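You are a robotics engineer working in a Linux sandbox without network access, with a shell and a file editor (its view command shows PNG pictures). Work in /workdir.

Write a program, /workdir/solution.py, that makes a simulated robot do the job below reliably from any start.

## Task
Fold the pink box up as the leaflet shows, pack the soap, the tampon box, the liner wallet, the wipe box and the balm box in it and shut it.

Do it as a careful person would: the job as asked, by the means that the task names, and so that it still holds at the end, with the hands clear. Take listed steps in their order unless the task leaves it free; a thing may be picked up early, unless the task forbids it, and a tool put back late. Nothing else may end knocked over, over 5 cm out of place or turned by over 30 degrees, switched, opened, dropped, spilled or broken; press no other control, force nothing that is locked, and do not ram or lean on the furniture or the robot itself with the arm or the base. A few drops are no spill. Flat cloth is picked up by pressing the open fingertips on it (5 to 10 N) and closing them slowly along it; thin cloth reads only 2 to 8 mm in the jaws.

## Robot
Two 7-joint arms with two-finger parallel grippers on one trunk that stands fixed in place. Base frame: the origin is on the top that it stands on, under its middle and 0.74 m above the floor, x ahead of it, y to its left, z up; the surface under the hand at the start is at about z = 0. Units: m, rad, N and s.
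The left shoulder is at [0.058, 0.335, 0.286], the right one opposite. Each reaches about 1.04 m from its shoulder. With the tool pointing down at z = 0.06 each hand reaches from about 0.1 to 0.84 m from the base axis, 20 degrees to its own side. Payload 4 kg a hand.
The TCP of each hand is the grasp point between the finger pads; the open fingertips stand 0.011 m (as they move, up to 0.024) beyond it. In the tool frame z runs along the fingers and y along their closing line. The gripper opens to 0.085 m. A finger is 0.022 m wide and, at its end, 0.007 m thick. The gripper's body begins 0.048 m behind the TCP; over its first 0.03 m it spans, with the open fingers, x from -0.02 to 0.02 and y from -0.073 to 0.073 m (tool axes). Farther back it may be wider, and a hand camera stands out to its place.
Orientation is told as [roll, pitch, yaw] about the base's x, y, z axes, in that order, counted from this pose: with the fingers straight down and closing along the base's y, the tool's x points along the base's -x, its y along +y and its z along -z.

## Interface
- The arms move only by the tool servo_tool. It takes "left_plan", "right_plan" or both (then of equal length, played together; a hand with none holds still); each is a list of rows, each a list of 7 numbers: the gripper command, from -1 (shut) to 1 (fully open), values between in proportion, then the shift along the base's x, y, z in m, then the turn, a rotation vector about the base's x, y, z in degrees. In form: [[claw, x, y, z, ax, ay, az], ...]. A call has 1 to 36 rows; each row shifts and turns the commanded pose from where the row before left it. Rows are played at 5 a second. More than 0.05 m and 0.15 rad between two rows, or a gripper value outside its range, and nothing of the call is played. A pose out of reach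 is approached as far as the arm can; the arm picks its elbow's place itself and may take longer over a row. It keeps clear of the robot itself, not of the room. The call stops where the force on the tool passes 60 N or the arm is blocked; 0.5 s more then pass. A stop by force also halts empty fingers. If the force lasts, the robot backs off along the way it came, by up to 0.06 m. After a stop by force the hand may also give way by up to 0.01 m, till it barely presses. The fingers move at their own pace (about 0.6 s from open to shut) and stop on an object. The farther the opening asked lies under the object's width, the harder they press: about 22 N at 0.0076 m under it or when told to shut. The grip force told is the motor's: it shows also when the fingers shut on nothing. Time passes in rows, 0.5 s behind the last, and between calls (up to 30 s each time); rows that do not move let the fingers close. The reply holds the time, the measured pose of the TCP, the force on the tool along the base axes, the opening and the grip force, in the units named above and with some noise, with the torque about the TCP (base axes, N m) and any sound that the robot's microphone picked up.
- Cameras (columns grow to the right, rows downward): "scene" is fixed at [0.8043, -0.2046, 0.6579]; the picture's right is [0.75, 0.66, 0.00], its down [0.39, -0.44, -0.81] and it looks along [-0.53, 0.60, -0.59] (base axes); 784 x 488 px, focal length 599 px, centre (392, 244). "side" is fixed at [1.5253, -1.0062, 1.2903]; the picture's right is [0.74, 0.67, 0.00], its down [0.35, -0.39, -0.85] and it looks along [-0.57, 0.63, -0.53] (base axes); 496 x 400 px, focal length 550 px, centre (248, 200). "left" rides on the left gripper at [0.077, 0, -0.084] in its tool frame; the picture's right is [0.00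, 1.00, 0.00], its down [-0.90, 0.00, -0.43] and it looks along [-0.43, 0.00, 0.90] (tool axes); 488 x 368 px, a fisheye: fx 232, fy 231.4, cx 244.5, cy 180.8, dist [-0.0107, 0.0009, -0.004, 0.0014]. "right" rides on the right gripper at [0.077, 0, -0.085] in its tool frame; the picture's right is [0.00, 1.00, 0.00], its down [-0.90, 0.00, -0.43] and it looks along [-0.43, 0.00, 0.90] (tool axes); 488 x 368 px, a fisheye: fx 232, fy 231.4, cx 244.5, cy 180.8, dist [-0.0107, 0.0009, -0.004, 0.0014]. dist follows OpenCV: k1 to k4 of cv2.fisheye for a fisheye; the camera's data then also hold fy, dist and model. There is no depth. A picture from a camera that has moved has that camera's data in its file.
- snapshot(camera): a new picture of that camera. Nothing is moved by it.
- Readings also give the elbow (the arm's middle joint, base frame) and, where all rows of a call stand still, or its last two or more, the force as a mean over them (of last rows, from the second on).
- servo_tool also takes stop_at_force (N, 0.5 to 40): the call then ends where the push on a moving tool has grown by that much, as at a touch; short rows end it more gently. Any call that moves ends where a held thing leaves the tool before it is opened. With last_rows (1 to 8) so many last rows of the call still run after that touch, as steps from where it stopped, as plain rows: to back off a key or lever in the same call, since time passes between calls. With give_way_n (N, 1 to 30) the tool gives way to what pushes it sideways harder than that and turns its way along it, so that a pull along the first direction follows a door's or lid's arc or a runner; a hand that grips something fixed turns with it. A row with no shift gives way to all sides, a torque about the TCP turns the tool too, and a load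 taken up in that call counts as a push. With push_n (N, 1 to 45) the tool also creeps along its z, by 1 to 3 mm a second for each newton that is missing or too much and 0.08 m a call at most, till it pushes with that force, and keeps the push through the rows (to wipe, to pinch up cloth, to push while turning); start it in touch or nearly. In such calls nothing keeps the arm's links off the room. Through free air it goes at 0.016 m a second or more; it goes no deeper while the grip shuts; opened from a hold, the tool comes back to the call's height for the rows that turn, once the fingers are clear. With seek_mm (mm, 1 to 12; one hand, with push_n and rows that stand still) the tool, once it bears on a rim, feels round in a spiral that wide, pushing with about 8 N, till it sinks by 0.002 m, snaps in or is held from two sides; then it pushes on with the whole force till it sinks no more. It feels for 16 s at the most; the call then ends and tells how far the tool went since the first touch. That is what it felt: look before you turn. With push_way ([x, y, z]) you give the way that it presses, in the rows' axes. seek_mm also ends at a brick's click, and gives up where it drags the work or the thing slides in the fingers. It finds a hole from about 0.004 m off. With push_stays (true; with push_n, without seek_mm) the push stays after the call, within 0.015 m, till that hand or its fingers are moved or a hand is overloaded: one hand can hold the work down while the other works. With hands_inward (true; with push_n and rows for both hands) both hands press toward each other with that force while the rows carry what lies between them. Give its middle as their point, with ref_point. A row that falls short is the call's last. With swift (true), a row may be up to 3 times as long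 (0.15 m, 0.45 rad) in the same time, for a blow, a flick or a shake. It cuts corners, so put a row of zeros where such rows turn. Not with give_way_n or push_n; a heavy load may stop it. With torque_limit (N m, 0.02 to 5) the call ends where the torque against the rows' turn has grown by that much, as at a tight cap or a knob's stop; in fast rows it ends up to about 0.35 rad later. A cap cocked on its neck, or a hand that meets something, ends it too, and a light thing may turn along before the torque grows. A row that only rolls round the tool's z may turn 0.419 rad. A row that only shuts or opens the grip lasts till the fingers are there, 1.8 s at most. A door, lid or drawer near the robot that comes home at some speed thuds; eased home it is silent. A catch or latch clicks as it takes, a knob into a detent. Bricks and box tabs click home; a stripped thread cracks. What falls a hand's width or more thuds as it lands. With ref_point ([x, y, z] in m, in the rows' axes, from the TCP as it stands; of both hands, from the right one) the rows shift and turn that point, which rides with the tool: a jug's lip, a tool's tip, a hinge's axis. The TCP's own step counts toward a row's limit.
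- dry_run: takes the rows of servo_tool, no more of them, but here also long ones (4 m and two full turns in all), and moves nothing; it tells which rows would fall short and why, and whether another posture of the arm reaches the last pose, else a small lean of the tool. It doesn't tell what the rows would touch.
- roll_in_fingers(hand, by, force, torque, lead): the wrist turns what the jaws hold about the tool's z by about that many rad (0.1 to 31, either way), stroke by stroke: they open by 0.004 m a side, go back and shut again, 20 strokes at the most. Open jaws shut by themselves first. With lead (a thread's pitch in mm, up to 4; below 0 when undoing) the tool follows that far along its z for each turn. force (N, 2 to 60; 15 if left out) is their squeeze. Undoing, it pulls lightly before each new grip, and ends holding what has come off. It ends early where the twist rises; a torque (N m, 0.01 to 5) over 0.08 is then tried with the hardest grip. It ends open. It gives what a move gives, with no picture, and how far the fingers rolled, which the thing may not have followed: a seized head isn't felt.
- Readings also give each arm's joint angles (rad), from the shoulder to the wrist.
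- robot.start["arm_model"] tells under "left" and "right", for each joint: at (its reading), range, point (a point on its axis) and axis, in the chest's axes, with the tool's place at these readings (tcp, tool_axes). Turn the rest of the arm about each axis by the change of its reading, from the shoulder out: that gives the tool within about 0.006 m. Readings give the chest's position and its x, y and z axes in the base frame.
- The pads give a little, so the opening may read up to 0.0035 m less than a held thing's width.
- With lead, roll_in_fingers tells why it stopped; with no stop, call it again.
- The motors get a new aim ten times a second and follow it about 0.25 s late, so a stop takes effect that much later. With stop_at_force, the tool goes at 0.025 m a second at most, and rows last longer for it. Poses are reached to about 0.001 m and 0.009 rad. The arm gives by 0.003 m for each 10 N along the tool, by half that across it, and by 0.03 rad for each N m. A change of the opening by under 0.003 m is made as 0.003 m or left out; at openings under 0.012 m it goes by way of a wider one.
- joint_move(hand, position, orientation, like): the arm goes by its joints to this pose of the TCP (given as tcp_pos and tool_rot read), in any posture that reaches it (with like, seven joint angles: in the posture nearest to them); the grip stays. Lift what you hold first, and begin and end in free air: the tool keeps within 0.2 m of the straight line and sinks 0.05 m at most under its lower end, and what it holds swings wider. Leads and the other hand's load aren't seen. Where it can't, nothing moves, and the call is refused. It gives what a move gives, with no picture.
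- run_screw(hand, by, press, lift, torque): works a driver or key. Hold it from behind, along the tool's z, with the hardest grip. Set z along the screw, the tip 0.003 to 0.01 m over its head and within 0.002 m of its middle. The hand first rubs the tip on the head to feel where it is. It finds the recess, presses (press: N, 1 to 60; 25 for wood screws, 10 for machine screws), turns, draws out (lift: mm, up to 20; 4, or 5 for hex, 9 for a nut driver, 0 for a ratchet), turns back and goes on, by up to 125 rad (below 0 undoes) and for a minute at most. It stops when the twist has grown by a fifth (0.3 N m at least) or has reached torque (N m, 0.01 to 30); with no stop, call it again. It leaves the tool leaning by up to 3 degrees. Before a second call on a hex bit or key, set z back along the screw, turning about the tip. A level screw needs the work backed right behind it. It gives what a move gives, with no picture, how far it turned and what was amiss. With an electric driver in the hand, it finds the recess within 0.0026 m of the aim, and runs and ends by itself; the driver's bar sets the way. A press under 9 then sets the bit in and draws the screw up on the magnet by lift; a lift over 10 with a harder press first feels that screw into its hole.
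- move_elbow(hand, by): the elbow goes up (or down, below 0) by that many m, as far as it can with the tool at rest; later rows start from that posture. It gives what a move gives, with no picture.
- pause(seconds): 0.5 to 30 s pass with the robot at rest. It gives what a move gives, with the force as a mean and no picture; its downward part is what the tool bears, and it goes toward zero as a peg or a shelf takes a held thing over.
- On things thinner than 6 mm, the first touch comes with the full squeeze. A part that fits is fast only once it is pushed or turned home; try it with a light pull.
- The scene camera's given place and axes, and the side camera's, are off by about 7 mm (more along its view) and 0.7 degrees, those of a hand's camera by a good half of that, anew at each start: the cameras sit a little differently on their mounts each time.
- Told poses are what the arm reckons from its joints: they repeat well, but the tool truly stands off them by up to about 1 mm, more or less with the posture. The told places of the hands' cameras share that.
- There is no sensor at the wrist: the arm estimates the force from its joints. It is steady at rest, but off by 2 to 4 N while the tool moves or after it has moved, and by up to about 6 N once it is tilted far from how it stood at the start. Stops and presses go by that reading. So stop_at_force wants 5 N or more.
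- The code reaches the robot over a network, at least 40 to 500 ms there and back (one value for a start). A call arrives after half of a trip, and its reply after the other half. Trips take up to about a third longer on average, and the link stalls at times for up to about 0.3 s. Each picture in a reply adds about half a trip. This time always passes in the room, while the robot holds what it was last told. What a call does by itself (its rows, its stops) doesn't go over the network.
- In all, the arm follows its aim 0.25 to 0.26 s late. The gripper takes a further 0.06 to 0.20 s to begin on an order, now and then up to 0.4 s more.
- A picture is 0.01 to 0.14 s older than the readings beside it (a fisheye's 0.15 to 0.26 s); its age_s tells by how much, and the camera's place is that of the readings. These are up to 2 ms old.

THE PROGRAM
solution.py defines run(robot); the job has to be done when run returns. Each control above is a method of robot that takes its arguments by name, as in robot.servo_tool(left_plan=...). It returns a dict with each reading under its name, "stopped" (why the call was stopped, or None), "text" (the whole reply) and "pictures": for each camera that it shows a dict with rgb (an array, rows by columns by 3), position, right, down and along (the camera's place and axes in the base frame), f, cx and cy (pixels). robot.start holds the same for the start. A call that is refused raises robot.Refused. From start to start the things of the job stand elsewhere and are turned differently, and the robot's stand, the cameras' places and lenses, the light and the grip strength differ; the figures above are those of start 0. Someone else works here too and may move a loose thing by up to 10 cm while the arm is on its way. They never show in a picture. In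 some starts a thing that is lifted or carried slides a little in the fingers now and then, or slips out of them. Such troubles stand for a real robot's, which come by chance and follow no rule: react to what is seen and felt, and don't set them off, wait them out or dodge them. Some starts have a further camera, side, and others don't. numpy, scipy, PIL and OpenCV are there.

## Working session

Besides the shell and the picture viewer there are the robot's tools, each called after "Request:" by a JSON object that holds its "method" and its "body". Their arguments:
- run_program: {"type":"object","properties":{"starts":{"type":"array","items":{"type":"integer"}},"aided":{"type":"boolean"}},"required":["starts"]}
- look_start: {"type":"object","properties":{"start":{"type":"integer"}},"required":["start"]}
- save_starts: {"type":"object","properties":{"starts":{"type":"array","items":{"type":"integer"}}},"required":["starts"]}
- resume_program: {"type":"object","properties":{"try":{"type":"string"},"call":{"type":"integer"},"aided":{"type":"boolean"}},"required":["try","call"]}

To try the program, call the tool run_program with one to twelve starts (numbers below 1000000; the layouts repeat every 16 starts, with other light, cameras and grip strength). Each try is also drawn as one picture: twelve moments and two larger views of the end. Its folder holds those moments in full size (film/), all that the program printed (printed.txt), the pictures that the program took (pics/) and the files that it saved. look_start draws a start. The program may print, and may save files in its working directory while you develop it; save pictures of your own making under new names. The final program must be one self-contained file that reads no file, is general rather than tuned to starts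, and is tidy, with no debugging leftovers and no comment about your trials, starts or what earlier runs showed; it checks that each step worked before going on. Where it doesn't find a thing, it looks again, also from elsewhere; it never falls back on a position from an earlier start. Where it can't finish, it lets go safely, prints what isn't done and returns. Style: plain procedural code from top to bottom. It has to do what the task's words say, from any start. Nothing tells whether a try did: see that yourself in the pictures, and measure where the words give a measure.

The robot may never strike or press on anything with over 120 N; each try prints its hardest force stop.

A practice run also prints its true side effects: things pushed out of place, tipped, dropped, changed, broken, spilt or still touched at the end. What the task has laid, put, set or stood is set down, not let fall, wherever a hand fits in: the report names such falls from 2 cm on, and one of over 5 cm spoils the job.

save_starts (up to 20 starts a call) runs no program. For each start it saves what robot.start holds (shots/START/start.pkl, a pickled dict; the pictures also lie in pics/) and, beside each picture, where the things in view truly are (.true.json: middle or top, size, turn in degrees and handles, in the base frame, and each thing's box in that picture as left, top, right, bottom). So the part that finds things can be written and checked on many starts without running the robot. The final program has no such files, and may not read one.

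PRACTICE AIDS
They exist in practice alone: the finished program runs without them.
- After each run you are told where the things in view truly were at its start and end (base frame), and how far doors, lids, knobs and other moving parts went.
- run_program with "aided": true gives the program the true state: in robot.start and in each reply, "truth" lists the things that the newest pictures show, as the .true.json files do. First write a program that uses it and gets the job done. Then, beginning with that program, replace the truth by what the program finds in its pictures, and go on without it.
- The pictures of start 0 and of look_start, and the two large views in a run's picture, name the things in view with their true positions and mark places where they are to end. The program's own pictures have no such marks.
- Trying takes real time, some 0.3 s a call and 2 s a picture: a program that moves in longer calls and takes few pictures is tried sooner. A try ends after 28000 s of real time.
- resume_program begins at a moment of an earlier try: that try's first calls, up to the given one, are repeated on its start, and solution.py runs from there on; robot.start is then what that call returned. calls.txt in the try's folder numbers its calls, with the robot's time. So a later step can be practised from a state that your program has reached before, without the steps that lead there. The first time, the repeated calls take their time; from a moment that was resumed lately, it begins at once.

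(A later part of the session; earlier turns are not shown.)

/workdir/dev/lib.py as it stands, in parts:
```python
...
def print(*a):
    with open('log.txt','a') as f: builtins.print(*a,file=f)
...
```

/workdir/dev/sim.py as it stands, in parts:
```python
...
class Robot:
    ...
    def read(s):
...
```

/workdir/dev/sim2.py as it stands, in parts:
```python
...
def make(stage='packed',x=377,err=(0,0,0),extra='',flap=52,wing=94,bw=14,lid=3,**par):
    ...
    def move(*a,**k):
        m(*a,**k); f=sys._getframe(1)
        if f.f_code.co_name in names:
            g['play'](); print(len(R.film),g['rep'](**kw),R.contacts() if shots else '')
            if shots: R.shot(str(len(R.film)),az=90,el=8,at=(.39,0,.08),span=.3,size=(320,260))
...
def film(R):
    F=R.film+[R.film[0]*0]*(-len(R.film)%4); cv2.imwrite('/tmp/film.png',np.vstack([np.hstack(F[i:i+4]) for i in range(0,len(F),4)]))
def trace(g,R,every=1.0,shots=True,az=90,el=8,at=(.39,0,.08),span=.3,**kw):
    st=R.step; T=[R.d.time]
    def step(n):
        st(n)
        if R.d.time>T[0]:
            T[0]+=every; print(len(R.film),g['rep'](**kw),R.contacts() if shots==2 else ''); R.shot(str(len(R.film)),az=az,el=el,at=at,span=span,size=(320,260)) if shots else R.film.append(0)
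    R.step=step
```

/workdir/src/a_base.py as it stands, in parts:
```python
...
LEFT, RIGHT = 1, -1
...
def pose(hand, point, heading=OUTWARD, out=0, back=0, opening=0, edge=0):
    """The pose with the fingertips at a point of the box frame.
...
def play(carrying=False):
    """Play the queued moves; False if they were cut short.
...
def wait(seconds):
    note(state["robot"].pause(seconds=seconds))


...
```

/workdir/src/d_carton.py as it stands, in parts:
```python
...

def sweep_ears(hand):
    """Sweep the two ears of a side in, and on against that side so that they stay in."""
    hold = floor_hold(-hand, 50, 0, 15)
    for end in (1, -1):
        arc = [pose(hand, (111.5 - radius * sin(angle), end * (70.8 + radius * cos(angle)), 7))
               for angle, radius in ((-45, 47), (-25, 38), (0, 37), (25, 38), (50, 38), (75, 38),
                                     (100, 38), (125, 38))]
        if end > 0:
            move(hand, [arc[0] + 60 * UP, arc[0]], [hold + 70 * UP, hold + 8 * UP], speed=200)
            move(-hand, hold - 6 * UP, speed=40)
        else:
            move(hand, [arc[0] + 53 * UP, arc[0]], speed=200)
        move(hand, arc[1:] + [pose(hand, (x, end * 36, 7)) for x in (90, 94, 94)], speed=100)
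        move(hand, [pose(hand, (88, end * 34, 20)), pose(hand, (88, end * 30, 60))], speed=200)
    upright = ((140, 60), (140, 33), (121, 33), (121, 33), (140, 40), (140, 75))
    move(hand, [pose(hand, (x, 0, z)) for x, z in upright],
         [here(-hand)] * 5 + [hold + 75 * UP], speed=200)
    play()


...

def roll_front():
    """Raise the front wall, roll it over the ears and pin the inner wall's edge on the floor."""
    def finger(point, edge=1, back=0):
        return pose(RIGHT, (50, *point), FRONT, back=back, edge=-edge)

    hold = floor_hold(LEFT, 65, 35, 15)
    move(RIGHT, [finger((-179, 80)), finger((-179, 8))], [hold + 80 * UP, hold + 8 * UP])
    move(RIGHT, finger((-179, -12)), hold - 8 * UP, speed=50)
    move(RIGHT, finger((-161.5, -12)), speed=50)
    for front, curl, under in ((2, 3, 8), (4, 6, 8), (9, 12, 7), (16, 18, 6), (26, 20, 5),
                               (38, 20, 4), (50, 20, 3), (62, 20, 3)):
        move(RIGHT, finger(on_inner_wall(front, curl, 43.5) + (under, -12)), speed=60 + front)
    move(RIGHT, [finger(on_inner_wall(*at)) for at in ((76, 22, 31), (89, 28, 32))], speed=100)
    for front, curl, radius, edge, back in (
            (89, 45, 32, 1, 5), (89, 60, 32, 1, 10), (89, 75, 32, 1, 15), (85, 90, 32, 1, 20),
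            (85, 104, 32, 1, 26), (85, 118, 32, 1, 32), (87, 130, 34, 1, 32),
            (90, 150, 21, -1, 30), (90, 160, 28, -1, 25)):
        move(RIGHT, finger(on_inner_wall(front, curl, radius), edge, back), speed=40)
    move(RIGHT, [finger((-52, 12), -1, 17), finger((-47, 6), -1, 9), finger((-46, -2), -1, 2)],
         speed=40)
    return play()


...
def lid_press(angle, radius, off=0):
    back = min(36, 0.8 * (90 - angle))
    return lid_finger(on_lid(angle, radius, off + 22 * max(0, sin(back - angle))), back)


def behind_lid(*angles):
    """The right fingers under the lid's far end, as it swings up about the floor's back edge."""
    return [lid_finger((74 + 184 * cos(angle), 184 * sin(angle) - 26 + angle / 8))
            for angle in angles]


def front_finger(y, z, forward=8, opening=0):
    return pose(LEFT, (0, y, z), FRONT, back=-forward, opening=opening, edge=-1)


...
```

```bash
cd /workdir
sed -n '/^def tuck_lid/,/^def is_shut\|^def lid_rise\|^def shut_lid/p' runs/029_start4/solution.py | head -30; cat dev/tuck.py; cat dev/sim2.py; wc -l dev/sim.py
```

```text
def tuck_lid():
    """Bring the lid down against the left hand, which then guides the flap inside the wall."""
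    move(LEFT, [front_finger(-118, 45, 28, 70), front_finger(-106, 36, 28, 70)])
    move(LEFT, front_finger(-75, 36, 28, 70), speed=80)
    move(RIGHT, [lid_press(50, 125, -1), lid_press(40, 125, -1), lid_press(28, 123, -1)], speed=120)
    move(LEFT, [front_finger(-100, 46, 14, 30), front_finger(-104, 46)],
         [lid_press(26, 72, -1), lid_press(13, 72, -2)])
    for y, z, forward, angle, off in (
            (-90, 48, 0, 13, -2), (-80, 52, 0, 15, -2), (-68, 54, 4, 17, -2), (-56, 58, 10, 18, -2),
            (-56, 58, 10, 13, -4), (-60, 58, 10, 8, -4), (-65, 58, 10, 4, -4)):
        move(LEFT, front_finger(y, z, forward), lid_press(angle, 72, off), speed=40)
    move(LEFT, [front_finger(-78, 60, 14), front_finger(-75, 85, 14), front_finger(-38, 85, 14)])
    move(LEFT, front_finger(-38, 51, 14), lid_press(3, 72), speed=60)
    play()
    rise(120)


def lid_angle():
    """The lid's angle, as both hands see it from the sides."""
    move_both(lambda h: pose(h, (190, -10, 110), out=25, opening=OPEN))
    views = [picture(hand) for hand in HANDS]
    box = fit(views, {**state["box"], "back wall": 89, "lid": 91, "flap": 90}, PLACE)
    box = best_of(views, box, [{}] + [{"lid": angle, "flap": 52} for angle in range(0, 81, 10)])
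    state["box"] = fit(views, box, {**PLACE, "lid": 8})
    return state["box"]["lid"] if state["box"]["match"] > 0.85 else 0


def shut_lid():
import sys,time; sys.path.insert(0,'/workdir/dev')
from sim2 import *
from multiprocessing import Pool
def rnd(k):
    r=np.random.default_rng(k); u=r.uniform
    return dict(mufin=u(.5,1.0),mutab=u(.4,.8),mucard=u(.35,.65),My=u(1.1,1.8),err=(u(-3,3),u(-3.5,3.5),u(-.7,.7)),flap=u(42,58),wing=u(88,100),edge=.46)
def one(a):
    k,v=a; p=rnd(k); g,R=make(x=376,**p); L=[]
    def lid_rise():
        g['move_both'](lambda h: [g['pose'](h, (190, g['to_box'](g['here'](h)[:2])[1], 130), -45),g['pose'](h, (170, 10, 150), opening=85)]); g['play'](); g['locate'](0,())
        if not L: R.peak*=0
        L.append(round(180-g['ang']('lid')-g['ang']('back wall')))
        if len(L)>3 or L[-1]<5 or (v and len(L)>v): raise RuntimeError
        if v and len(L)==v: print({k:np.round(v,2).tolist() for k,v in p.items()}); trace(g,R,1.0,at=(.34,0,.09),span=.4)
        return L[-1]
    g['lid_rise']=lid_rise
    try: g['shut_lid']()
    except RuntimeError: pass
    if v: film(R)
    return L[1:],R.peak.round(),g['rep'](),R.reach
if __name__=='__main__':
    N=int(sys.argv[1])
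    if len(sys.argv)>2: print(one((N,int(sys.argv[2])))); sys.exit()
    with Pool(2) as pl: o=pl.map(one,[(k,0) for k in range(N)])
    pk=np.array([x[1] for x in o]); print('first try',sum(x[0][0]<5 for x in o),'/',N,'fail',[(k,x[0]) for k,x in enumerate(o) if x[0][0]>=5],'peak',pk.mean(0).round(),pk.max(0).round(),flush=True)
# local model with the new API:  from sim2 import *; g,R=make(load='x', mufin=..)
import sys,glob,numpy as np,cv2,mujoco
sys.path.insert(0,'/workdir/dev'); import sim
from sim import Robot,PAR,ITEMS,Rot
DEF=dict(PAR)
AB={'left side':'LS','right side':'RS','left front ear':'LFE','right front ear':'RFE','left back ear':'LBE','right back ear':'RBE','front wall':'FW','wall top':'WT','inner wall':'IW','back wall':'BW','lid':'LID','left lid wing':'LW','right lid wing':'RW','lid flap':'FL'}
def setj(R,n,rest,q=None):
    i=R.J.index(n); R.d.qpos[R.qi[i]]=np.radians(rest if q is None else q); R.qmax[i]=np.radians(rest)/.57+.42 if rest>0 else 0
def make(stage='packed',x=377,err=(0,0,0),extra='',flap=52,wing=94,bw=14,lid=3,**par):
    PAR.update(DEF); PAR.update(rev=1); PAR.update(par)
    R=Robot((x/1e3,0,90))
    for n in R.J:
        if 'side' in n: setj(R,n,86,86 if stage=='ears' else 90)
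        if 'ear' in n: setj(R,n,89)
    if stage!='ears':
        for n in('front wall','wall top','inner wall'): setj(R,n,50,90)
        R.d.eq_active[-3:]=1
    if stage=='packed':
        setj(R,'back wall',bw); setj(R,'lid',lid); setj(R,'lid flap',flap); setj(R,'left lid wing',wing); setj(R,'right lid wing',wing)
        mujoco.mj_forward(R.m,R.d); b=R.d.body('floor')
        for n,p in zip(ITEMS,[(-8,-23),(-71,-16),(45,31),(-30,35),(63,-21)]):
            a=R.m.jnt_qposadr[R.m.body(n).jntadr[0]]; R.d.qpos[a:a+3]=b.xpos+b.xmat.reshape(3,3)@[p[0]/1e3,p[1]/1e3,.002+ITEMS[n][0][2]/2e3]; R.d.qpos[a+3:a+7]=b.xquat
    R.idle(.4); R.start=R.read()
    R.start['arm_model']={h:{'point':[0,[.058,y,0]]} for h,y in(('left',.335),('right',-.335))}; R.start['chest position']=[0,0,.286]
    g={}; exec(compile(''.join(open(f).read() for f in sorted(glob.glob('/workdir/src/*.py')))+'\n'+extra,'prog','exec'),g)
    g['wake_up'](R); S=g['state']
    def ang(n): return np.degrees(R.d.qpos[R.qi[R.J.index(n)]])
    def true():
        b=R.d.body('floor'); M=b.xmat.reshape(3,3); return b.xpos[0]*1e3,b.xpos[1]*1e3,np.degrees(np.arctan2(M[1,0],M[0,0])),np.degrees(np.arccos(min(1,M[2,2])))
    def nm(k): return {'flap':'lid flap'}.get(k,k) if isinstance(k,str) else ('right ' if k[1]>0 else 'left ')+k[0].replace('wing','lid wing')
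    def locate(view,folds):
        t=true(); S['box'].update(x=t[0]+err[0],y=t[1]+err[1],yaw=t[2]+err[2])
        for k in folds: S['box'][k]=t[3] if k=='floor' else ang(nm(k))
        return True
    S['box']={'name':'box'}; S['things']={}; locate(None,[k for k in g['PANELS'] if k!='floor']); g['locate']=locate; g['picture']=lambda h:g['play']()
    def rep(keys=('back wall','lid','lid flap')):
        t=true(); s='box(%.0f %.0f y%.0f t%.0f)'%(*g['to_box'](np.array(t[:2])),t[2]-S['box']['yaw'],t[3]); r=R.read()
        for h in('left','right'):
            f=r[h+'_ft_force']; s+=' %s(%.0f %.0f %.0f)'%(h[0],f[1],-f[0],f[2])
        return (s+' '+' '.join('%s=%.0f'%(AB[k],ang(k)) for k in keys)).replace('-0 ','0 ').replace('-0)','0)')
    g['rep']=rep; g['ang']=ang; R.peak=np.zeros(4); st=R.step
    def step(n):
        st(n); R.peak=np.maximum(R.peak,[*(np.linalg.norm((R.d.body(h).xpos-R.cmd[h][0])*[1800,1800,2400]+250*R.d.qvel[R.m.joint(h+'0').dofadr[0]:][:3]) for h in('left','right')),ang('lid flap'),true()[0]])
    R.step=step
    return g,R
def fine(g,R,names,shots=True,**kw):
    m=g['move']
    def move(*a,**k):
        m(*a,**k); f=sys._getframe(1)
        if f.f_code.co_name in names:
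            g['play'](); print(len(R.film),g['rep'](**kw),R.contacts() if shots else '')
            if shots: R.shot(str(len(R.film)),az=90,el=8,at=(.39,0,.08),span=.3,size=(320,260))
    g['move']=move
def film(R):
    F=R.film+[R.film[0]*0]*(-len(R.film)%4); cv2.imwrite('/tmp/film.png',np.vstack([np.hstack(F[i:i+4]) for i in range(0,len(F),4)]))
def trace(g,R,every=1.0,shots=True,az=90,el=8,at=(.39,0,.08),span=.3,**kw):
    st=R.step; T=[R.d.time]
    def step(n):
        st(n)
        if R.d.time>T[0]:
            T[0]+=every; print(len(R.film),g['rep'](**kw),R.contacts() if shots==2 else ''); R.shot(str(len(R.film)),az=az,el=el,at=at,span=span,size=(320,260)) if shots else R.film.append(0)
    R.step=step
165 dev/sim.py
```

```bash
cd /workdir && grep -nE "PAR=|mufin|mutab|pad" dev/sim.py | cut -c1-420; python3 - <<'E'
import pickle,numpy as np,sys
sys.path.insert(0,'dev')
open('dev/rec.py','w').write('''import pickle,glob,numpy as np,cv2
def load(run,name='rec'):
    f=open(glob.glob('/workdir/runs/'+run)[0]+'/'+name+'.pkl','rb'); L=[]
    try:
        while 1: L.append(pickle.load(f))
    except EOFError: return L
def prog():
    g={}; exec(compile(''.join(open(f).read() for f in sorted(glob.glob('/workdir/src/*.py'))),'prog','exec'),g); return g
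def view(g,v):
    g['state'].update(v['st']); return g['segment'](dict(v['view'],rgb=cv2.imdecode(v['view']['rgb'],1)))
def swivel(r,h):
    n={1:'left',-1:'right'}[h]; from scipy.spatial.transform import Rotation as R
    A=R.from_euler('xyz',r[n+'_tool_rot']).as_matrix(); s=r['st']['shoulder'][h]; w=1e3*np.array(r[n+'_tcp_pos'])+A[:,2]*312-s; e=1e3*np.array(r[n+'_elbow'])-s
    u=w/np.linalg.norm(w); side=np.cross([0,0,1],u); side/=np.linalg.norm(side); up=np.cross(u,side); return np.degrees(np.arctan2(e@side,e@up))
''')
from rec import *
for s in (3,5,6,8,10,13):
    L=load('033_start%d'%s)[1:]
    for h,n in((1,'left'),(-1,'right')):
        sw=np.array([swivel(r,h) for r in L]); ex=np.array([r[n+'_elbow'][0] for r in L]); i=ex.argmin()
        E=np.array([1e3*np.array(r[n+'_tcp_pos'])-r['st']['aim'][h][0] for r in L[:-2] if np.linalg.norm(r[n+'_ft_force'])<4 and r[n+'_tcp_pos'][2]>.09 and not r['stopped']])
        print(s,n[0],'swivel',np.percentile(sw,[0,10,50,90,100]).round(),'end',sw[-3].round(),sw[-1].round(),'min elbow x',ex[i],L[i]['who'],'err',np.median(E,0).round(1),E.std(0).round(1))
print([k for k in L[5] if k not in('truth','st')])
E
```

```text
5:PAR=dict(mucard=0.55,rev=0,mutab=0.65,mufin=0.75,My=1.4,edge=0.47,top=1.0)
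58:<default class="card"><geom density="150" friction="{PAR['mucard']}" rgba=".95 .6 .65 1"/></default><default class="g"><geom priority="1" friction="{PAR['mufin']}" rgba=".25 .25 .28 1"/></default></default>
59:<asset>{''.join(assets)}</asset><worldbody><geom type="box" pos="{PAR['edge']-.35} .25 -.02" size=".35 .68 .02" friction="{PAR['mutab']}" rgba=".55 .6 .62 1"/>{box}{hands}{it}</worldbody><equality>{eq}</equality><actuator>{act}</actuator></mujoco>'''Traceback (most recent call last):
  File "<stdin>", line 22, in <module>
  File "/workdir/dev/rec.py", line 13, in swivel
    A=R.from_euler('xyz',r[n+'_tool_rot']).as_matrix(); s=r['st']['shoulder'][h]; w=1e3*np.array(r[n+'_tcp_pos'])+A[:,2]*312-s; e=1e3*np.array(r[n+'_elbow'])-s
                         ~^^^^^^^^^^^^^^^
KeyError: 'left_tool_rot'
```

```bash
cd /workdir && cat > /tmp/sw.py <<'E'
import sys; sys.path.insert(0,'/workdir/dev')
from rec import *
for d in sorted(glob.glob('/workdir/runs/%s_*'%sys.argv[1])):
    L=[r for r in load(d.split('/')[-1])[1:] if 'left_tool_rot' in r and 'right_tool_rot' in r]
    for h,n in((1,'left'),(-1,'right')):
        sw=np.array([swivel(r,h) for r in L]); ex=np.array([r[n+'_elbow'][0] for r in L]); i=ex.argmin()
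        E=np.array([1e3*np.array(r[n+'_tcp_pos'])-r['st']['aim'][h][0] for r in L[:-2] if np.linalg.norm(r[n+'_ft_force'])<4 and r[n+'_tcp_pos'][2]>.09 and not r['stopped']])
        print(d[-7:],n[0],'swivel',np.percentile(sw,[0,10,50,90,100]).round(),'end',sw[-3].round(),sw[-1].round(),'min elbow x',ex[i],L[i]['who'],'err',np.median(E,0).round(1),E.std(0).round(1))
E
python3 /tmp/sw.py 033
```

```text
start10 l swivel [-22. -19.  -7.  -2.  -2.] end -15.0 -9.0 min elbow x 0.0641 run err [0.1 0.5 0. ] [0.6 0.4 0.4]
start10 r swivel [-22.  -9.   3.  16.  33.] end 9.0 9.0 min elbow x -0.084 approach err [ 0.2 -0.2 -0.2] [0.7 0.5 0.6]
start13 l swivel [-22.  -8.  -2.   6.  22.] end -13.0 -3.0 min elbow x 0.089 survey err [-0.1  0.  -0.5] [0.6 0.6 0.4]
start13 r swivel [-7.  1. 12. 28. 49.] end 29.0 10.0 min elbow x -0.012 tuck_lid err [ 1.5  0.2 -0.5] [0.9 0.6 0.5]
_start3 l swivel [-14.  -5.   3.  10.  20.] end -5.0 -5.0 min elbow x 0.0851 survey err [ 0.4  0.9 -0.9] [0.9 0.5 0.4]
_start3 r swivel [-10.   3.  17.  30.  58.] end 12.0 12.0 min elbow x -0.0258 tuck_lid err [-1.1 -0.5 -1.4] [1.1 0.9 1.3]
_start5 l swivel [-10.  -5.  19.  32.  35.] end 13.0 5.0 min elbow x 0.0899 survey err [ 0.1  0.6 -0.2] [0.5 1.8 0.5]
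_start5 r swivel [-29.  -9.   6.  28.  66.] end -7.0 -7.0 min elbow x -0.024 tuck_lid err [-1.4 -1.5 -0.9] [1.6 1.1 0.8]
_start6 l swivel [-8. -3.  3.  9. 21.] end -1.0 -1.0 min elbow x 0.0809 let_go err [ 0.2  0.4 -1.2] [0.7 1.6 0.9]
_start6 r swivel [11. 21. 53. 66. 69.] end 16.0 11.0 min elbow x -0.1338 fold_back err [ 0.3  0.1 -0. ] [1.3 5.5 1.4]
_start8 l swivel [-12.  -5.  -3.   8.  22.] end -4.0 -4.0 min elbow x 0.0901 survey err [ 1.2 -0.2 -0.7] [0.8 0.3 0.3]
_start8 r swivel [ 2. 21. 31. 59. 68.] end 23.0 12.0 min elbow x -0.137 fold_back err [-1.2 -0.4 -0.2] [0.6 0.5 0.6]
```

```bash
cd /workdir && grep -B7 -A3 "60 N" runs/033_start6/log.txt | cut -c1-140 | sed 's/|w0//g'; echo; cut -c1-140 runs/033_start3/log.txt | sed -n '/== 3/,/== 5/p' | sed 's/sweep_ears/e/;s/roll_front/r/;s/|w0//g' | sed -n '26,80p'
```

```text
[44|108] fold_side L(24 0 4|6 3 41) R(-105 0 28|-4 1 2) LS=125
[45|111] fold_side LS=66
  REACH right hand out of re  row 6 (row 6: joint 4 at its end (1 is at the shoulder); short by 0.024 m and 0.0 rad)
  see True m0.97 (311 348 112.5) LS~66 box(1 -1 y0.2)
[48|121] bring_box R(-117 20 15|1 0 -1|w3)
[49|126] bring_box R(-118 20 15|-1 0 0|w3)
  see True m0.99 (389 -1 89.9) LS~63 box(1 2 y0.2)
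  STOP stopped in row 14 (right hand): the force on the tool passed its limit at 60 N (the readings are from after th
[52|136] fold_side L(166 -1 0|-2 0 2) R(-25 0 6|0 1 2) box(-4 1 y0.7)
[53|139] look box(-4 1 y0.7)
  see True m0.99 (390 -6 90.3) RS~5 box(1 2 y0.3)

  see True m0.99 (393 -10 89.6) RS~86 RFE~97 RBE~99 box(4 2 y0.5)
[77|162] e L(51 0 7|-1 -2 0) R(-145 105 6|-1 1 -3) box(4 2 y0.5)
[78|163] e L(50 0 5|4 3 27) R(-145 105 7|-1 1 -3) box(4 2 y0.5)
[79|164] e L(50 0 5|4 3 26) R(-127 107 6|-1 0 -1) box(4 2 y0.5)
[80|165] e L(50 0 5|4 3 26) R(-112 108 7|-2 0 -2) box(4 2 y0.5) LS=90 LBE=15
[81|166] e L(50 0 5|4 3 26) R(-96 106 6|-3 0 -1) box(4 2 y0.5) LS=92 LBE=44
[82|167] e L(51 -2 5|4 2 25) R(-87 99 6|-8 5 -1) box(5 0 y0.6) LBE=62
[83|167] e L(51 -2 5|4 2 25) R(-75 82 7|0 2 -2) box(5 0 y0.7) LBE=99
[84|168] e L(51 -2 5|4 2 25) R(-74 65 6|1 1 -1) box(5 0 y0.6) LS=87 LBE=127
[85|169] e L(51 -2 5|4 2 25) R(-81 50 7|0 0 0) box(5 0 y0.6) LS=83 LBE=153
[86|170] e L(51 -2 5|4 2 25) R(-90 37 7|3 3 -2) box(5 0 y0.6) LS=80 LBE=172
[87|171] e L(51 -2 5|3 1 25) R(-91 37 8|6 3 0) box(5 0 y0.8) LS=69
[88|172] e L(51 -2 5|3 1 25) R(-89 31 60|1 -1 -2) box(5 0 y0.8) LBE=96
[89|174] e L(51 -2 5|3 1 25) R(-145 -104 7|-1 0 -1) box(5 0 y0.8)
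[90|174] e L(51 -2 5|3 1 25) R(-128 -104 6|0 -1 -1) box(5 0 y0.8) LS=74 LFE=2
[91|175] e L(51 -2 5|3 1 25) R(-112 -107 7|-2 1 -3) box(5 0 y0.7) LS=90 LFE=10
[92|176] e L(51 -2 5|3 1 25) R(-96 -105 7|-2 -1 -2) box(5 0 y0.7) LS=92 LFE=39
[93|177] e L(51 -2 5|3 1 25) R(-86 -97 7|-5 -4 -2) box(5 0 y0.7) LFE=67
[94|178] e L(51 -2 5|3 2 25) R(-75 -80 6|-1 -2 -1) box(5 0 y0.5) LFE=106
[95|178] e L(51 -2 5|3 1 24) R(-75 -64 7|1 -1 0) box(5 0 y0.5) LS=87 LFE=132
[96|179] e L(51 -2 5|3 1 25) R(-80 -48 7|0 -1 -2) box(5 0 y0.6) LS=85 LFE=155 LBE=92
[97|180] e L(51 -2 5|3 2 25) R(-89 -36 7|2 -1 0) box(5 0 y0.6) LS=78 LFE=172
[98|181] e L(51 -2 5|3 2 25) R(-91 -35 8|7 -1 2) box(5 0 y0.6) LS=66
[99|182] e L(51 -3 5|3 2 25) R(-89 -29 60|0 0 -2) box(5 0 y0.6) LS=69 LFE=97
[100|184] e box(5 0 y0.6) LS=85 LFE=93
[101|186] look box(5 0 y0.6)
  see True m0.99 (390 -6 89.5) LS~84 LFE~88 LBE~98 box(1 -3 y0.7)
== 4 fold_front call 102 t 186 cpu 7
[103|190] r L(65 35 8|0 -1 1) R(-51 -190 7|1 -1 -1) box(1 -3 y0.7)
[104|191] r L(65 35 5|4 6 35) R(-50 -189 -12|0 -1 -1) box(1 -3 y0.7)
[105|192] r L(65 35 5|4 6 34) R(-56 -182 -10|-3 -13 -2)
[106|193] r L(65 35 5|4 6 34) R(-56 -181 -4|-4 -12 -2) FW=4
[107|194] r L(65 35 5|4 6 34) R(-56 -180 2|-5 -11 -2) WT=4 IW=4
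[108|194] r L(65 35 5|4 6 35) R(-54 -176 15|-4 -10 -1) FW=9 WT=8 IW=8
[109|195] r L(65 35 5|4 6 35) R(-54 -170 30|-3 -9 -1) FW=15 WT=12 IW=11
[110|196] r L(65 35 5|4 6 34) R(-53 -160 46|-4 -5 -2) FW=24
[111|197] r L(65 35 5|4 6 34) R(-52 -147 60|-1 -5 0) FW=37
[112|198] r L(65 35 5|4 6 34) FW=50
[113|199] r L(65 35 5|4 6 35) FW=64 WT=10
[114|199] r L(65 35 5|4 6 34) FW=79 WT=7 IW=6
[115|200] r L(65 35 5|4 6 34) LFE=95 RFE=96 FW=91 WT=12 IW=9
[116|202] r L(65 35 5|4 6 35) LFE=104 RFE=106 WT=22 IW=13
[117|202] r L(64 35 5|4 6 34) LFE=106 WT=38
[118|203] r L(64 35 5|4 6 34) R(-50 -49 66|2 -3 4) WT=53
[119|204] r L(64 35 5|4 6 34) R(-50 -48 59|3 -1 5) LFE=99 RFE=100 WT=66
[120|205] r L(64 35 5|4 6 34) R(-50 -47 51|1 0 3) LS=88 RS=88 RFE=98 WT=81
[121|206] r L(64 35 5|4 6 34) R(-50 -48 43|1 -1 6) LS=90 RS=90 LFE=94 RFE=94 WT=97
[122|207] r L(65 35 5|4 6 34) R(-50 -49 36|0 -1 8) IW=23
[123|208] r L(65 35 5|4 6 34) R(-48 -44 30|1 2 14) WT=99 IW=32
[124|209] r L(64 35 5|4 6 35) R(-50 -42 17|1 5 5) IW=54
[125|210] r L(64 35 5|4 6 34) R(-50 -38 9|1 2 3) LFE=92 RFE=91
[126|211] r L(64 35 5|3 5 34) R(-50 -33 5|0 1 2)
[127|212] r L(64 35 5|4 5 34) R(-50 -31 3|0 3 9)
[128|216] pinch_front L(59 -72 8|-1 -1 2|w22) R(-60 -19 70|1 0 -2) box(0 -6 y-0.9) LFE=90 FW=89 WT=88 IW=74
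[129|222] pinch_front L(58 -71 7|-1 -1 3|w9) R(-59 -69 7|0 -1 -1|w9) LS=88 RS=88 WT=71 IW=109
```

```bash
cd /workdir
cat > dev/tk.py <<'E'
# tk.py variant.py N [trace]   (tuck only, starts from the swung lid; cached)
import sys,time,pickle,os; sys.path.insert(0,'/workdir/dev')
from sim2 import *
from multiprocessing import Pool
def rnd(k):
    r=np.random.default_rng(k); u=r.uniform
    return dict(mufin=u(.35,1.15),mutab=u(.25,.8),mucard=u(.25,.65),My=u(1.1,1.8),err=(u(-3,3),u(-3.5,3.5),u(-.7,.7)),flap=u(42,58),wing=u(90,100),edge=.46)
def one(a):
    k,v,extra=a; p=rnd(k); g,R=make(x=376,extra=extra,**p)
    g['move_both'](lambda h: [g['pose'](h, (170, 10, 150), opening=85)]); g['play']()
    g['swing_lid'](163); R.peak*=0
    if v: print({k:np.round(v,2).tolist() for k,v in p.items()}); trace(g,R,v,shots=2,at=(.40,0,.07),span=.2)
    g['tuck_lid']()
    if v: film(R)
    return round(180-g['ang']('lid')-g['ang']('back wall')),R.peak.round(),g['rep'](),R.reach
if __name__=='__main__':
    extra=open(sys.argv[1]).read(); N=int(sys.argv[2])
    if len(sys.argv)>3: print(one((N,float(sys.argv[3]),extra))); sys.exit()
    with Pool(2) as pl: o=pl.map(one,[(k,0,extra) for k in range(N)])
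    pk=np.array([x[1] for x in o]); print('ok',sum(x[0]<5 for x in o),'/',N,'fail',[(k,round(rnd(k)['mufin'],2),round(max(rnd(k)['mutab'],rnd(k)['mucard']),2)) for k,x in enumerate(o) if x[0]>=5],'peak',pk.mean(0).round(),pk.max(0).round(),flush=True)
E
echo > /tmp/v0.py; time python3 dev/tk.py /tmp/v0.py 30
cat > /tmp/v1.py <<'E'
def tuck_lid():
    move(RIGHT, [lid_press(28, 123, -1), lid_press(26, 60, -1)] + [lid_press(19, 60, -2)] * 2)
    move(LEFT, front_finger(-92, 52, 0), speed=100)
    move(LEFT, [front_finger(-52, 55, 10)] * 3, lid_press(20, 60, -2), speed=40)
    for y, z, fw, angle in ((-54, 56, 16, 13), (-58, 57, 20, 8), (-64, 57, 20, 1)):
        move(LEFT, [front_finger(y, z, fw)] * 2, lid_press(angle, 60, -2), speed=40)
    move(LEFT, [front_finger(-82, 58, 14), front_finger(-80, 90, 14), front_finger(-38, 90, 14)])
    move(LEFT, [front_finger(-38, 51.5, 14)] * 3, lid_press(3, 60), speed=60)
    move(LEFT, [front_finger(-40, 64, 14), front_finger(-125, 70, 14)])
    move(RIGHT, [lid_press(45, 70, 5), lid_press(90, 80, 30)] + behind_lid(45),
         pose(LEFT, (90, -130, 80), -40))
    play()
E
python3 dev/tk.py /tmp/v1.py 30
```

```text
ok 29 / 30 fail [(20, 0.57, 0.5)] peak [ 14.  27. 106. 377.] [ 32.  31. 116. 384.]
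ok 0 / 30 fail [(0, 0.86, 0.4), (1, 0.76, 0.77), (2, 0.56, 0.58), (3, 0.42, 0.57), (4, 1.1, 0.64), (5, 0.99, 0.69), (6, 0.78, 0.44), (7, 0.85, 0.74), (8, 0.61, 0.79), (9, 1.05, 0.49), (10, 1.11, 0.58), (11, 0.45, 0.52), (12, 0.55, 0.77), (13, 1.04, 0.72), (14, 1.01, 0.53), (15, 0.9, 0.7), (16, 0.8, 0.49), (17, 1.03, 0.47), (18, 0.67, 0.64), (19, 0.69, 0.76), (20, 0.57, 0.5), (21, 0.97, 0.58), (22, 0.64, 0.36), (23, 0.91, 0.6), (24, 0.61, 0.48), (25, 0.48, 0.34), (26, 0.74, 0.38), (27, 0.91, 0.42), (28, 1.03, 0.74), (29, 0.39, 0.53)] peak [ 36.  58. 107. 391.] [ 54.  67. 123. 438.]
real	1m9.710s
user	2m10.534s
sys	0m0.199s
```

```bash
cd /workdir && python3 dev/tk.py /tmp/v1.py 2 0.7 | cut -c1-190 | head -14; sed -n 20,57p dev/sim.py | grep -nE "2f85|pad|finger|mesh" | cut -c1-330
```

```text
{'mufin': 0.56, 'mutab': 0.41, 'mucard': 0.58, 'My': 1.16, 'err': [0.6, 1.6, -0.44], 'flap': 42.88, 'wing': 92.75, 'edge': 0.46}
0 box(-2 0 y0 t0) l(1 1 1) r(1 4 5) BW=90 LID=51 FL=46 {'back wall/left back ear': 0.5, 'back wall/right back ear': 0.5, 'lid/rightaf': 0.8, 'lid/rightbf': 1.3}
1 box(-2 0 y0 t0) l(1 1 0) r(0 -10 14) BW=90 LID=66 FL=46 {}
2 box(-2 0 y0 t0) l(0 -9 1) r(0 -2 7) BW=90 LID=70 FL=46 {'lid/rightaf': 2.9, 'lid/rightbf': 3.1}
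3 box(-2 0 y0 t0) l(0 -15 -1) r(0 5 15) BW=87 LID=67 FL=73 {'lid/rightaf': 8.7, 'lid/rightbf': 9.1, 'leftaf/lid flap': 4.2, 'leftbf/lid flap': 4.1, 'left lid wing/left back ear': 1.0, 'right
4 box(-2 0 y0 t0) l(0 -9 -2) r(0 8 19) BW=86 LID=65 FL=91 {'lid/rightaf': 10.1, 'lid/rightbf': 10.5, 'leftaf/lid flap': 4.5, 'leftbf/lid flap': 4.4, 'left lid wing/left back ear': 1.3, 'righ
5 box(-2 0 y0 t0) l(0 -6 -5) r(0 12 33) BW=87 LID=66 FL=78 {'lid/rightaf': 16.3, 'lid/rightbf': 16.7, 'leftaf/lid flap': 5.2, 'leftbf/lid flap': 5.1}
6 box(-2 0 y0 t0) l(0 3 -16) r(0 12 35) BW=88 LID=72 FL=47 {'lid/rightaf': 16.8, 'lid/rightbf': 17.0, 'leftaf/lid flap': 5.0, 'leftbf/lid flap': 5.0}
7 box(-2 4 y0 t17) l(0 -34 20) r(0 23 25) BW=89 LID=91 FL=-37 {'front wall/leftaf': 6.7, 'inner wall/lid flap': 2.6, 'back wall/left back ear': 0.9, 'back wall/right back ear': 0.9, 'lid/lef
8 box(-2 19 y0 t10) l(0 -29 8) r(0 15 17) BW=89 LID=91 FL=-31 {'wall top/lid flap': 2.4, 'inner wall/lid flap': 0.4, 'back wall/left back ear': 0.5, 'back wall/right back ear': 0.5, 'lid/lef
9 box(-2 21 y0 t0) l(1 41 -7) r(0 2 13) BW=89 LID=84 FL=1 {'lid/rightaf': 1.7, 'lid/rightbf': 1.8, 'left lid wing/left back ear': 0.8, 'right lid wing/right back ear': 0.8}
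10 box(-2 21 y0 t0) l(-14 -1 -3) r(0 -3 -4) BW=88 LID=78 FL=2 {'lid/rightaf': 0.9, 'lid/rightbf': 1.0, 'left lid wing/left back ear': 0.9, 'right lid wing/right back ear': 0.9}
11 box(-2 21 y0 t0) l(-8 -2 -2) r(0 -2 -3) BW=87 LID=71 FL=2 {'lid/rightaf': 0.6, 'lid/rightbf': 0.8, 'left lid wing/left back ear': 0.8, 'right lid wing/right back ear': 0.8}
12 box(-2 21 y0 t0) l(-14 -2 -3) r(0 -2 -6) BW=85 LID=60 FL=2 {'lid/rightaf': 0.3, 'lid/rightbf': 0.5, 'left lid wing/left back ear': 1.1, 'right lid wing/right back ear': 1.1}
14:            assets.append(f'<mesh name="{n}" vertex="{" ".join(str(x) for p in v for x in p)}"/>'); s+=f'<geom class="card" type="mesh" mesh="{n}"/>'
```

View /tmp/film.png

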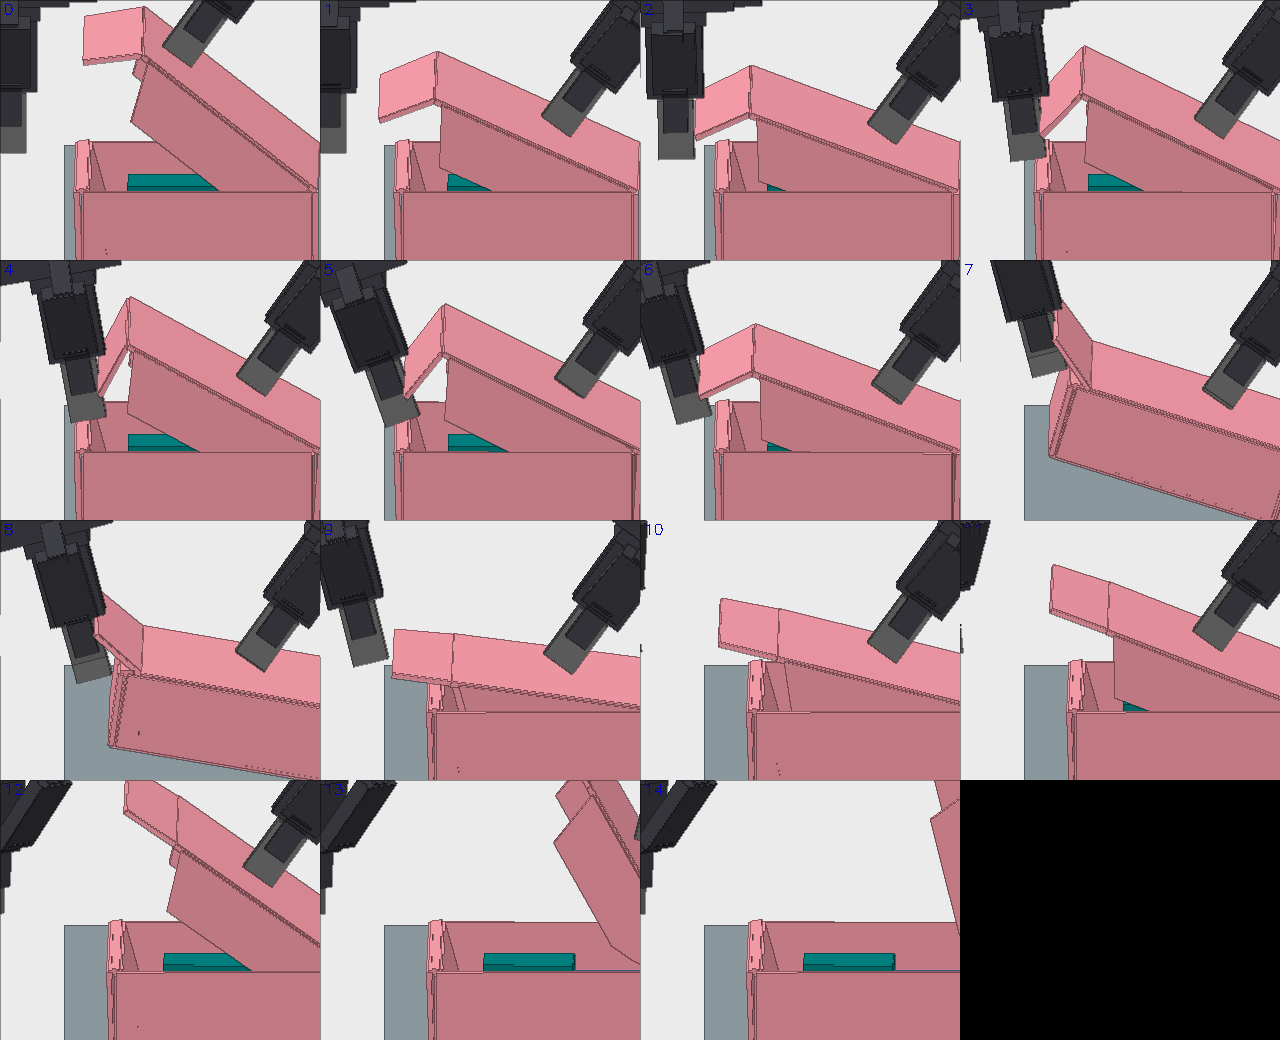

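```bash
cd /workdir && cat > dev/tk.py <<'E'
# tk.py variant.py N 'P1' 'P2' ..  |  tk.py variant.py -K dt 'P'
import sys,time,pickle,os,copy; sys.path.insert(0,'/workdir/dev')
from sim2 import *
from multiprocessing import Pool
def rnd(k):
    r=np.random.default_rng(k); u=r.uniform; mt=u(.22,.7)
    return dict(mufin=u(.3,1.1),mutab=mt,mucard=mt*u(.7,1),My=u(.95,1.6),err=(u(-3,3),u(-3.5,3.5),u(-.7,.7)),flap=u(45,62),wing=u(90,100),edge=.46),r.uniform(-2,2,(2,3))
def one(a):
    k,v,extra,Ps=a; p,off=rnd(k); g,R=make(x=376,extra=extra,**p); S=g['state']
    for h,o in zip((1,-1),off): S['aim'][h]=(S['aim'][h][0]+o,S['aim'][h][1])
    g['move_both'](lambda h: [g['pose'](h, (170, 10, 150), opening=85)]); g['play']()
    g['swing_lid'](163); R.peak*=0; out=[]
    if abs(g['ang']('back wall')-90)>6: return None
    if v: print({k:np.round(v,2).tolist() for k,v in p.items()},off.round().tolist()); trace(g,R,v,at=(.41,0,.07),span=.16)
    for P in Ps:
        rd,wr=os.pipe()
        if not os.fork():
            g['P'].update(eval('dict(%s)'%P)); g['tuck_lid']()
            if v: film(R); sys.stdout.flush()
            os.write(wr,pickle.dumps((180-g['ang']('lid')-g['ang']('back wall')<6 and g['ang']('lid flap')>75,R.peak.round()))); os._exit(0)
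        os.close(wr); out.append(pickle.loads(os.read(rd,9999))); os.close(rd); os.wait()
    return out
if __name__=='__main__':
    extra=open(sys.argv[1]).read(); N=int(sys.argv[2])
    if sys.argv[2][0]=='-': print(one((-N,float(sys.argv[3]),extra,sys.argv[4:] or ['']))); sys.exit()
    Ps=sys.argv[3:] or ['']
    with Pool(2) as pl: o=pl.map(one,[(k,0,extra,Ps) for k in range(N)],1)
    print('swing failed',[k for k,x in enumerate(o) if not x])
    for i,P in enumerate(Ps):
        pk=np.array([x[i][1] for x in o if x]); F=[(k,round(rnd(k)[0]['mufin'],1),round(rnd(k)[0]['mutab'],1)) for k,x in enumerate(o) if x and not x[i][0]]
        print(P,'| fails',len(F),str(F[:7]).replace(' ',''),'peak',pk.mean(0).round()[:3],pk.max(0).round()[:3],flush=True)
E
cat > /tmp/v1.py <<'E'
P=dict(v=1,r=90,a=18,z0=63,z1=51,y=-50,f0=8,f=14,z2=57,a2=7,sp=40,pre=0)
def tuck_lid():
    p=type('p',(),P); r=p.r
    if p.v==0:
        move(RIGHT, [lid_press(28, 123, -1), lid_press(26, 60, -1)] + [lid_press(17, 60, -2)] * 2)
        move(LEFT, front_finger(-88, 56, 0), speed=100)
        move(LEFT, [front_finger(-51, 58)] * 4, lid_press(19, 60, -2), speed=60)
        move(LEFT, front_finger(-94, 56), lid_press(17, 60, -2), speed=120)
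        move(LEFT, [front_finger(-100, 85), front_finger(-81, 85)])
        for y, z, angle in ((-79, 67, 17), (-67, 67, 15.5), (-49, 67, 14), (-51, 53, 6), (-57, 55, -1)):
            move(LEFT, [front_finger(y, z)] * 3, lid_press(angle, 60, -2), speed=40)
    if p.v==1:
        move(RIGHT, [lid_press(28, 123, -1), lid_press(26, r, -1)] + [lid_press(p.a, r, -1)] * 2, front_finger(-104, p.z0, p.f0))
        move(LEFT, front_finger(-90, p.z0, p.f0), speed=100)
        move(LEFT, [front_finger(-74, p.z1+.3*(p.z0-p.z1), p.f0)]+[front_finger(p.y, p.z1, p.f)] * 2, speed=p.sp)
        for y, z, angle in ((p.y, p.z2, p.a2), (-58, 56, 1)):
            move(LEFT, [front_finger(y, z, p.f)] * 2, lid_press(angle, r, -1), speed=p.sp)
    play()
E
time python3 dev/tk.py /tmp/v1.py 30 v=0 v=1 z0=68,z1=56 y=-45 z0=68,z1=56,y=-45,z2=60 z0=73,z1=61,z2=58 r=105,f=18,z0=68,z1=56,y=-46,z2=60
```

```text
swing failed []
v=0 | fails 29 [(0,0.5,0.5),(1,1.1,0.5),(3,0.5,0.3),(4,0.7,0.7),(5,0.9,0.6),(6,0.6,0.5),(7,1.0,0.5)] peak [ 16.  26. 109.] [ 32.  36. 117.]
v=1 | fails 19 [(1,1.1,0.5),(2,0.5,0.3),(5,0.9,0.6),(7,1.0,0.5),(8,1.1,0.4),(9,0.5,0.6),(11,0.7,0.3)] peak [ 16.  28. 112.] [ 24.  57. 118.]
z0=68,z1=56 | fails 20 [(1,1.1,0.5),(2,0.5,0.3),(3,0.5,0.3),(5,0.9,0.6),(7,1.0,0.5),(8,1.1,0.4),(9,0.5,0.6)] peak [ 13.  26. 115.] [ 17.  51. 120.]
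y=-45 | fails 15 [(1,1.1,0.5),(5,0.9,0.6),(7,1.0,0.5),(8,1.1,0.4),(9,0.5,0.6),(11,0.7,0.3),(13,1.0,0.6)] peak [ 18.  30. 117.] [ 26.  50. 121.]
z0=68,z1=56,y=-45,z2=60 | fails 19 [(1,1.1,0.5),(2,0.5,0.3),(3,0.5,0.3),(5,0.9,0.6),(7,1.0,0.5),(8,1.1,0.4),(11,0.7,0.3)] peak [ 17.  33. 119.] [ 22.  53. 124.]
z0=73,z1=61,z2=58 | fails 19 [(1,1.1,0.5),(2,0.5,0.3),(3,0.5,0.3),(5,0.9,0.6),(7,1.0,0.5),(8,1.1,0.4),(11,0.7,0.3)] peak [ 13.  25. 111.] [ 18.  38. 121.]
r=105,f=18,z0=68,z1=56,y=-46,z2=60 | fails 12 [(1,1.1,0.5),(5,0.9,0.6),(7,1.0,0.5),(8,1.1,0.4),(11,0.7,0.3),(12,1.1,0.3),(13,1.0,0.6)] peak [ 17.  31. 121.] [ 21.  50. 126.]
real	2m16.344s
user	4m18.927s
sys	0m1.852s
```

```bash
cd /workdir && python3 - <<'E'
s=open('/tmp/v1.py').read()
s=s.replace("    play()\n","    move(LEFT, [front_finger(-82, 56, 14)]*2)\n    play()\n")
open('/tmp/v1.py','w').write(s)
s=open('dev/tk.py').read().replace("g['ang']('back wall')<6 and","g['ang']('back wall')<10 and"); open('dev/tk.py','w').write(s)
E
time python3 dev/tk.py /tmp/v1.py 30 v=0 v=1 z0=68,z1=56 y=-45 z0=68,z1=56,y=-45,z2=60 z0=73,z1=61,z2=58 r=105,f=18,z0=68,z1=56,y=-46,z2=60
```

```text
swing failed []
v=0 | fails 7 [(1,1.1,0.5),(4,0.7,0.7),(6,0.6,0.5),(12,1.1,0.3),(16,0.6,0.5),(17,0.4,0.6),(18,0.9,0.4)] peak [ 16.  26. 109.] [ 32.  36. 117.]
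v=1 | fails 1 [(1,1.1,0.5)] peak [ 16.  28. 112.] [ 24.  57. 118.]
z0=68,z1=56 | fails 0 [] peak [ 13.  26. 115.] [ 17.  51. 120.]
y=-45 | fails 0 [] peak [ 18.  30. 117.] [ 26.  50. 121.]
z0=68,z1=56,y=-45,z2=60 | fails 0 [] peak [ 17.  33. 119.] [ 22.  53. 124.]
z0=73,z1=61,z2=58 | fails 1 [(2,0.5,0.3)] peak [ 13.  25. 111.] [ 18.  38. 121.]
r=105,f=18,z0=68,z1=56,y=-46,z2=60 | fails 1 [(8,1.1,0.4)] peak [ 17.  31. 121.] [ 24.  50. 126.]
real	2m5.013s
user	4m2.616s
sys	0m1.613s
```

```bash
cd /workdir && time python3 dev/tk.py /tmp/v1.py 70 z0=68,z1=56,y=-48,z2=58,a2=9 z0=70,z1=58,y=-48,z2=58,a2=9 z0=70,z1=56,y=-46,z2=58,a2=9,f0=14 z0=72,z1=60,y=-47,z2=57,a2=9,a=20 z0=67,z1=56,y=-48,z2=58,a2=9,a=17,f0=0,f=10
```

```text
swing failed []
z0=68,z1=56,y=-48,z2=58,a2=9 | fails 2 [(34,1.0,0.2),(67,0.4,0.4)] peak [ 13.  27. 114.] [ 17.  53. 122.]
z0=70,z1=58,y=-48,z2=58,a2=9 | fails 2 [(34,1.0,0.2),(67,0.4,0.4)] peak [ 13.  26. 114.] [ 17.  52. 122.]
z0=70,z1=56,y=-46,z2=58,a2=9,f0=14 | fails 2 [(34,1.0,0.2),(67,0.4,0.4)] peak [ 14.  28. 116.] [ 18.  54. 123.]
z0=72,z1=60,y=-47,z2=57,a2=9,a=20 | fails 0 [] peak [ 15.  30. 116.] [ 20.  54. 123.]
z0=67,z1=56,y=-48,z2=58,a2=9,a=17,f0=0,f=10 | fails 2 [(34,1.0,0.2),(67,0.4,0.4)] peak [ 14.  26. 112.] [ 21.  48. 119.]
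real	3m52.685s
user	7m34.298s
sys	0m3.307s
```

```bash
cd /workdir && python3 dev/tk.py /tmp/v1.py -1 0.5 z0=72,z1=60,y=-47,z2=57,a2=9,a=20 | cut -c1-200; python3 dev/tk.py /tmp/v1.py -8 0.5 z0=72,z1=60,y=-47,z2=57,a2=9,a=20 | cut -c1-200
```

```text
{'mufin': 1.06, 'mutab': 0.47, 'mucard': 0.35, 'My': 1.57, 'err': [-1.13, -0.54, 0.46], 'flap': 51.96, 'wing': 95.5, 'edge': 0.46} [[-2.0, 1.0, 0.0], [-1.0, 1.0, -1.0]]
0 box(1 -3 y-1 t0) l(1 1 -3) r(-1 4 6) BW=90 LID=50 FL=54 
1 box(1 -2 y-1 t0) l(1 0 -1) r(-1 -9 17) BW=87 LID=68 FL=54 
2 box(1 -2 y-1 t0) l(1 -13 0) r(-1 -4 7) BW=87 LID=71 FL=54 
3 box(1 -2 y-1 t0) l(1 -9 3) r(0 -2 7) BW=87 LID=71 FL=58 
4 box(1 -1 y-1 t0) l(1 -15 -1) r(0 2 12) BW=87 LID=70 FL=80 
5 box(1 -1 y-1 t0) l(1 -13 -3) r(0 4 15) BW=87 LID=69 FL=102 
6 box(1 -1 y-1 t0) l(1 -11 -10) r(0 10 37) BW=87 LID=71 FL=106 
7 box(1 -1 y-1 t0) l(1 0 -9) r(0 11 47) BW=87 LID=74 FL=107 
8 box(1 -1 y-1 t0) l(0 19 -1) r(0 3 12) BW=89 LID=86 FL=96 
9 box(1 -1 y-1 t0) l(0 1 -1) r(0 3 8) BW=89 LID=87 FL=95 
{'mufin': 1.06, 'mutab': 0.47, 'mucard': 0.35, 'My': 1.57, 'err': [-1.13, -0.54, 0.46], 'flap': 51.96, 'wing': 95.5, 'edge': 0.46} [[-2.0, 1.0, 0.0], [-1.0, 1.0, -1.0]]
[(np.True_, array([ 18.,  44., 107., 377.]))]
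{'mufin': 1.09, 'mutab': 0.38, 'mucard': 0.3, 'My': 1.46, 'err': [2.22, -0.76, -0.09], 'flap': 51.34, 'wing': 91.07, 'edge': 0.46} [[-0.0, -1.0, -1.0], [-1.0, -1.0, 1.0]]
0 box(1 -8 y0 t0) l(1 1 -3) r(0 4 6) BW=90 LID=50 FL=54 
1 box(1 -8 y0 t0) l(1 0 -1) r(0 -9 17) BW=87 LID=68 FL=54 
2 box(1 -8 y0 t0) l(0 -13 0) r(0 -4 7) BW=87 LID=71 FL=53 
3 box(1 -6 y0 t0) l(0 -12 3) r(0 1 9) BW=87 LID=71 FL=68 
4 box(1 -6 y0 t0) l(0 -16 -1) r(0 3 13) BW=87 LID=69 FL=92 
5 box(1 -5 y0 t0) l(0 -13 -2) r(0 4 13) BW=87 LID=69 FL=114 
6 box(1 -5 y0 t0) l(0 -13 -8) r(0 12 36) BW=87 LID=71 FL=115 
7 box(1 -5 y0 t0) l(0 -1 -9) r(0 13 51) BW=87 LID=73 FL=114 
8 box(1 -5 y0 t0) l(0 16 -5) r(0 6 20) BW=89 LID=85 FL=98 
9 box(1 -5 y0 t0) l(0 1 -1) r(0 4 7) BW=89 LID=89 FL=94 
{'mufin': 1.09, 'mutab': 0.38, 'mucard': 0.3, 'My': 1.46, 'err': [2.22, -0.76, -0.09], 'flap': 51.34, 'wing': 91.07, 'edge': 0.46} [[-0.0, -1.0, -1.0], [-1.0, -1.0, 1.0]]
[(np.True_, array([ 19.,  49., 116., 387.]))]
```

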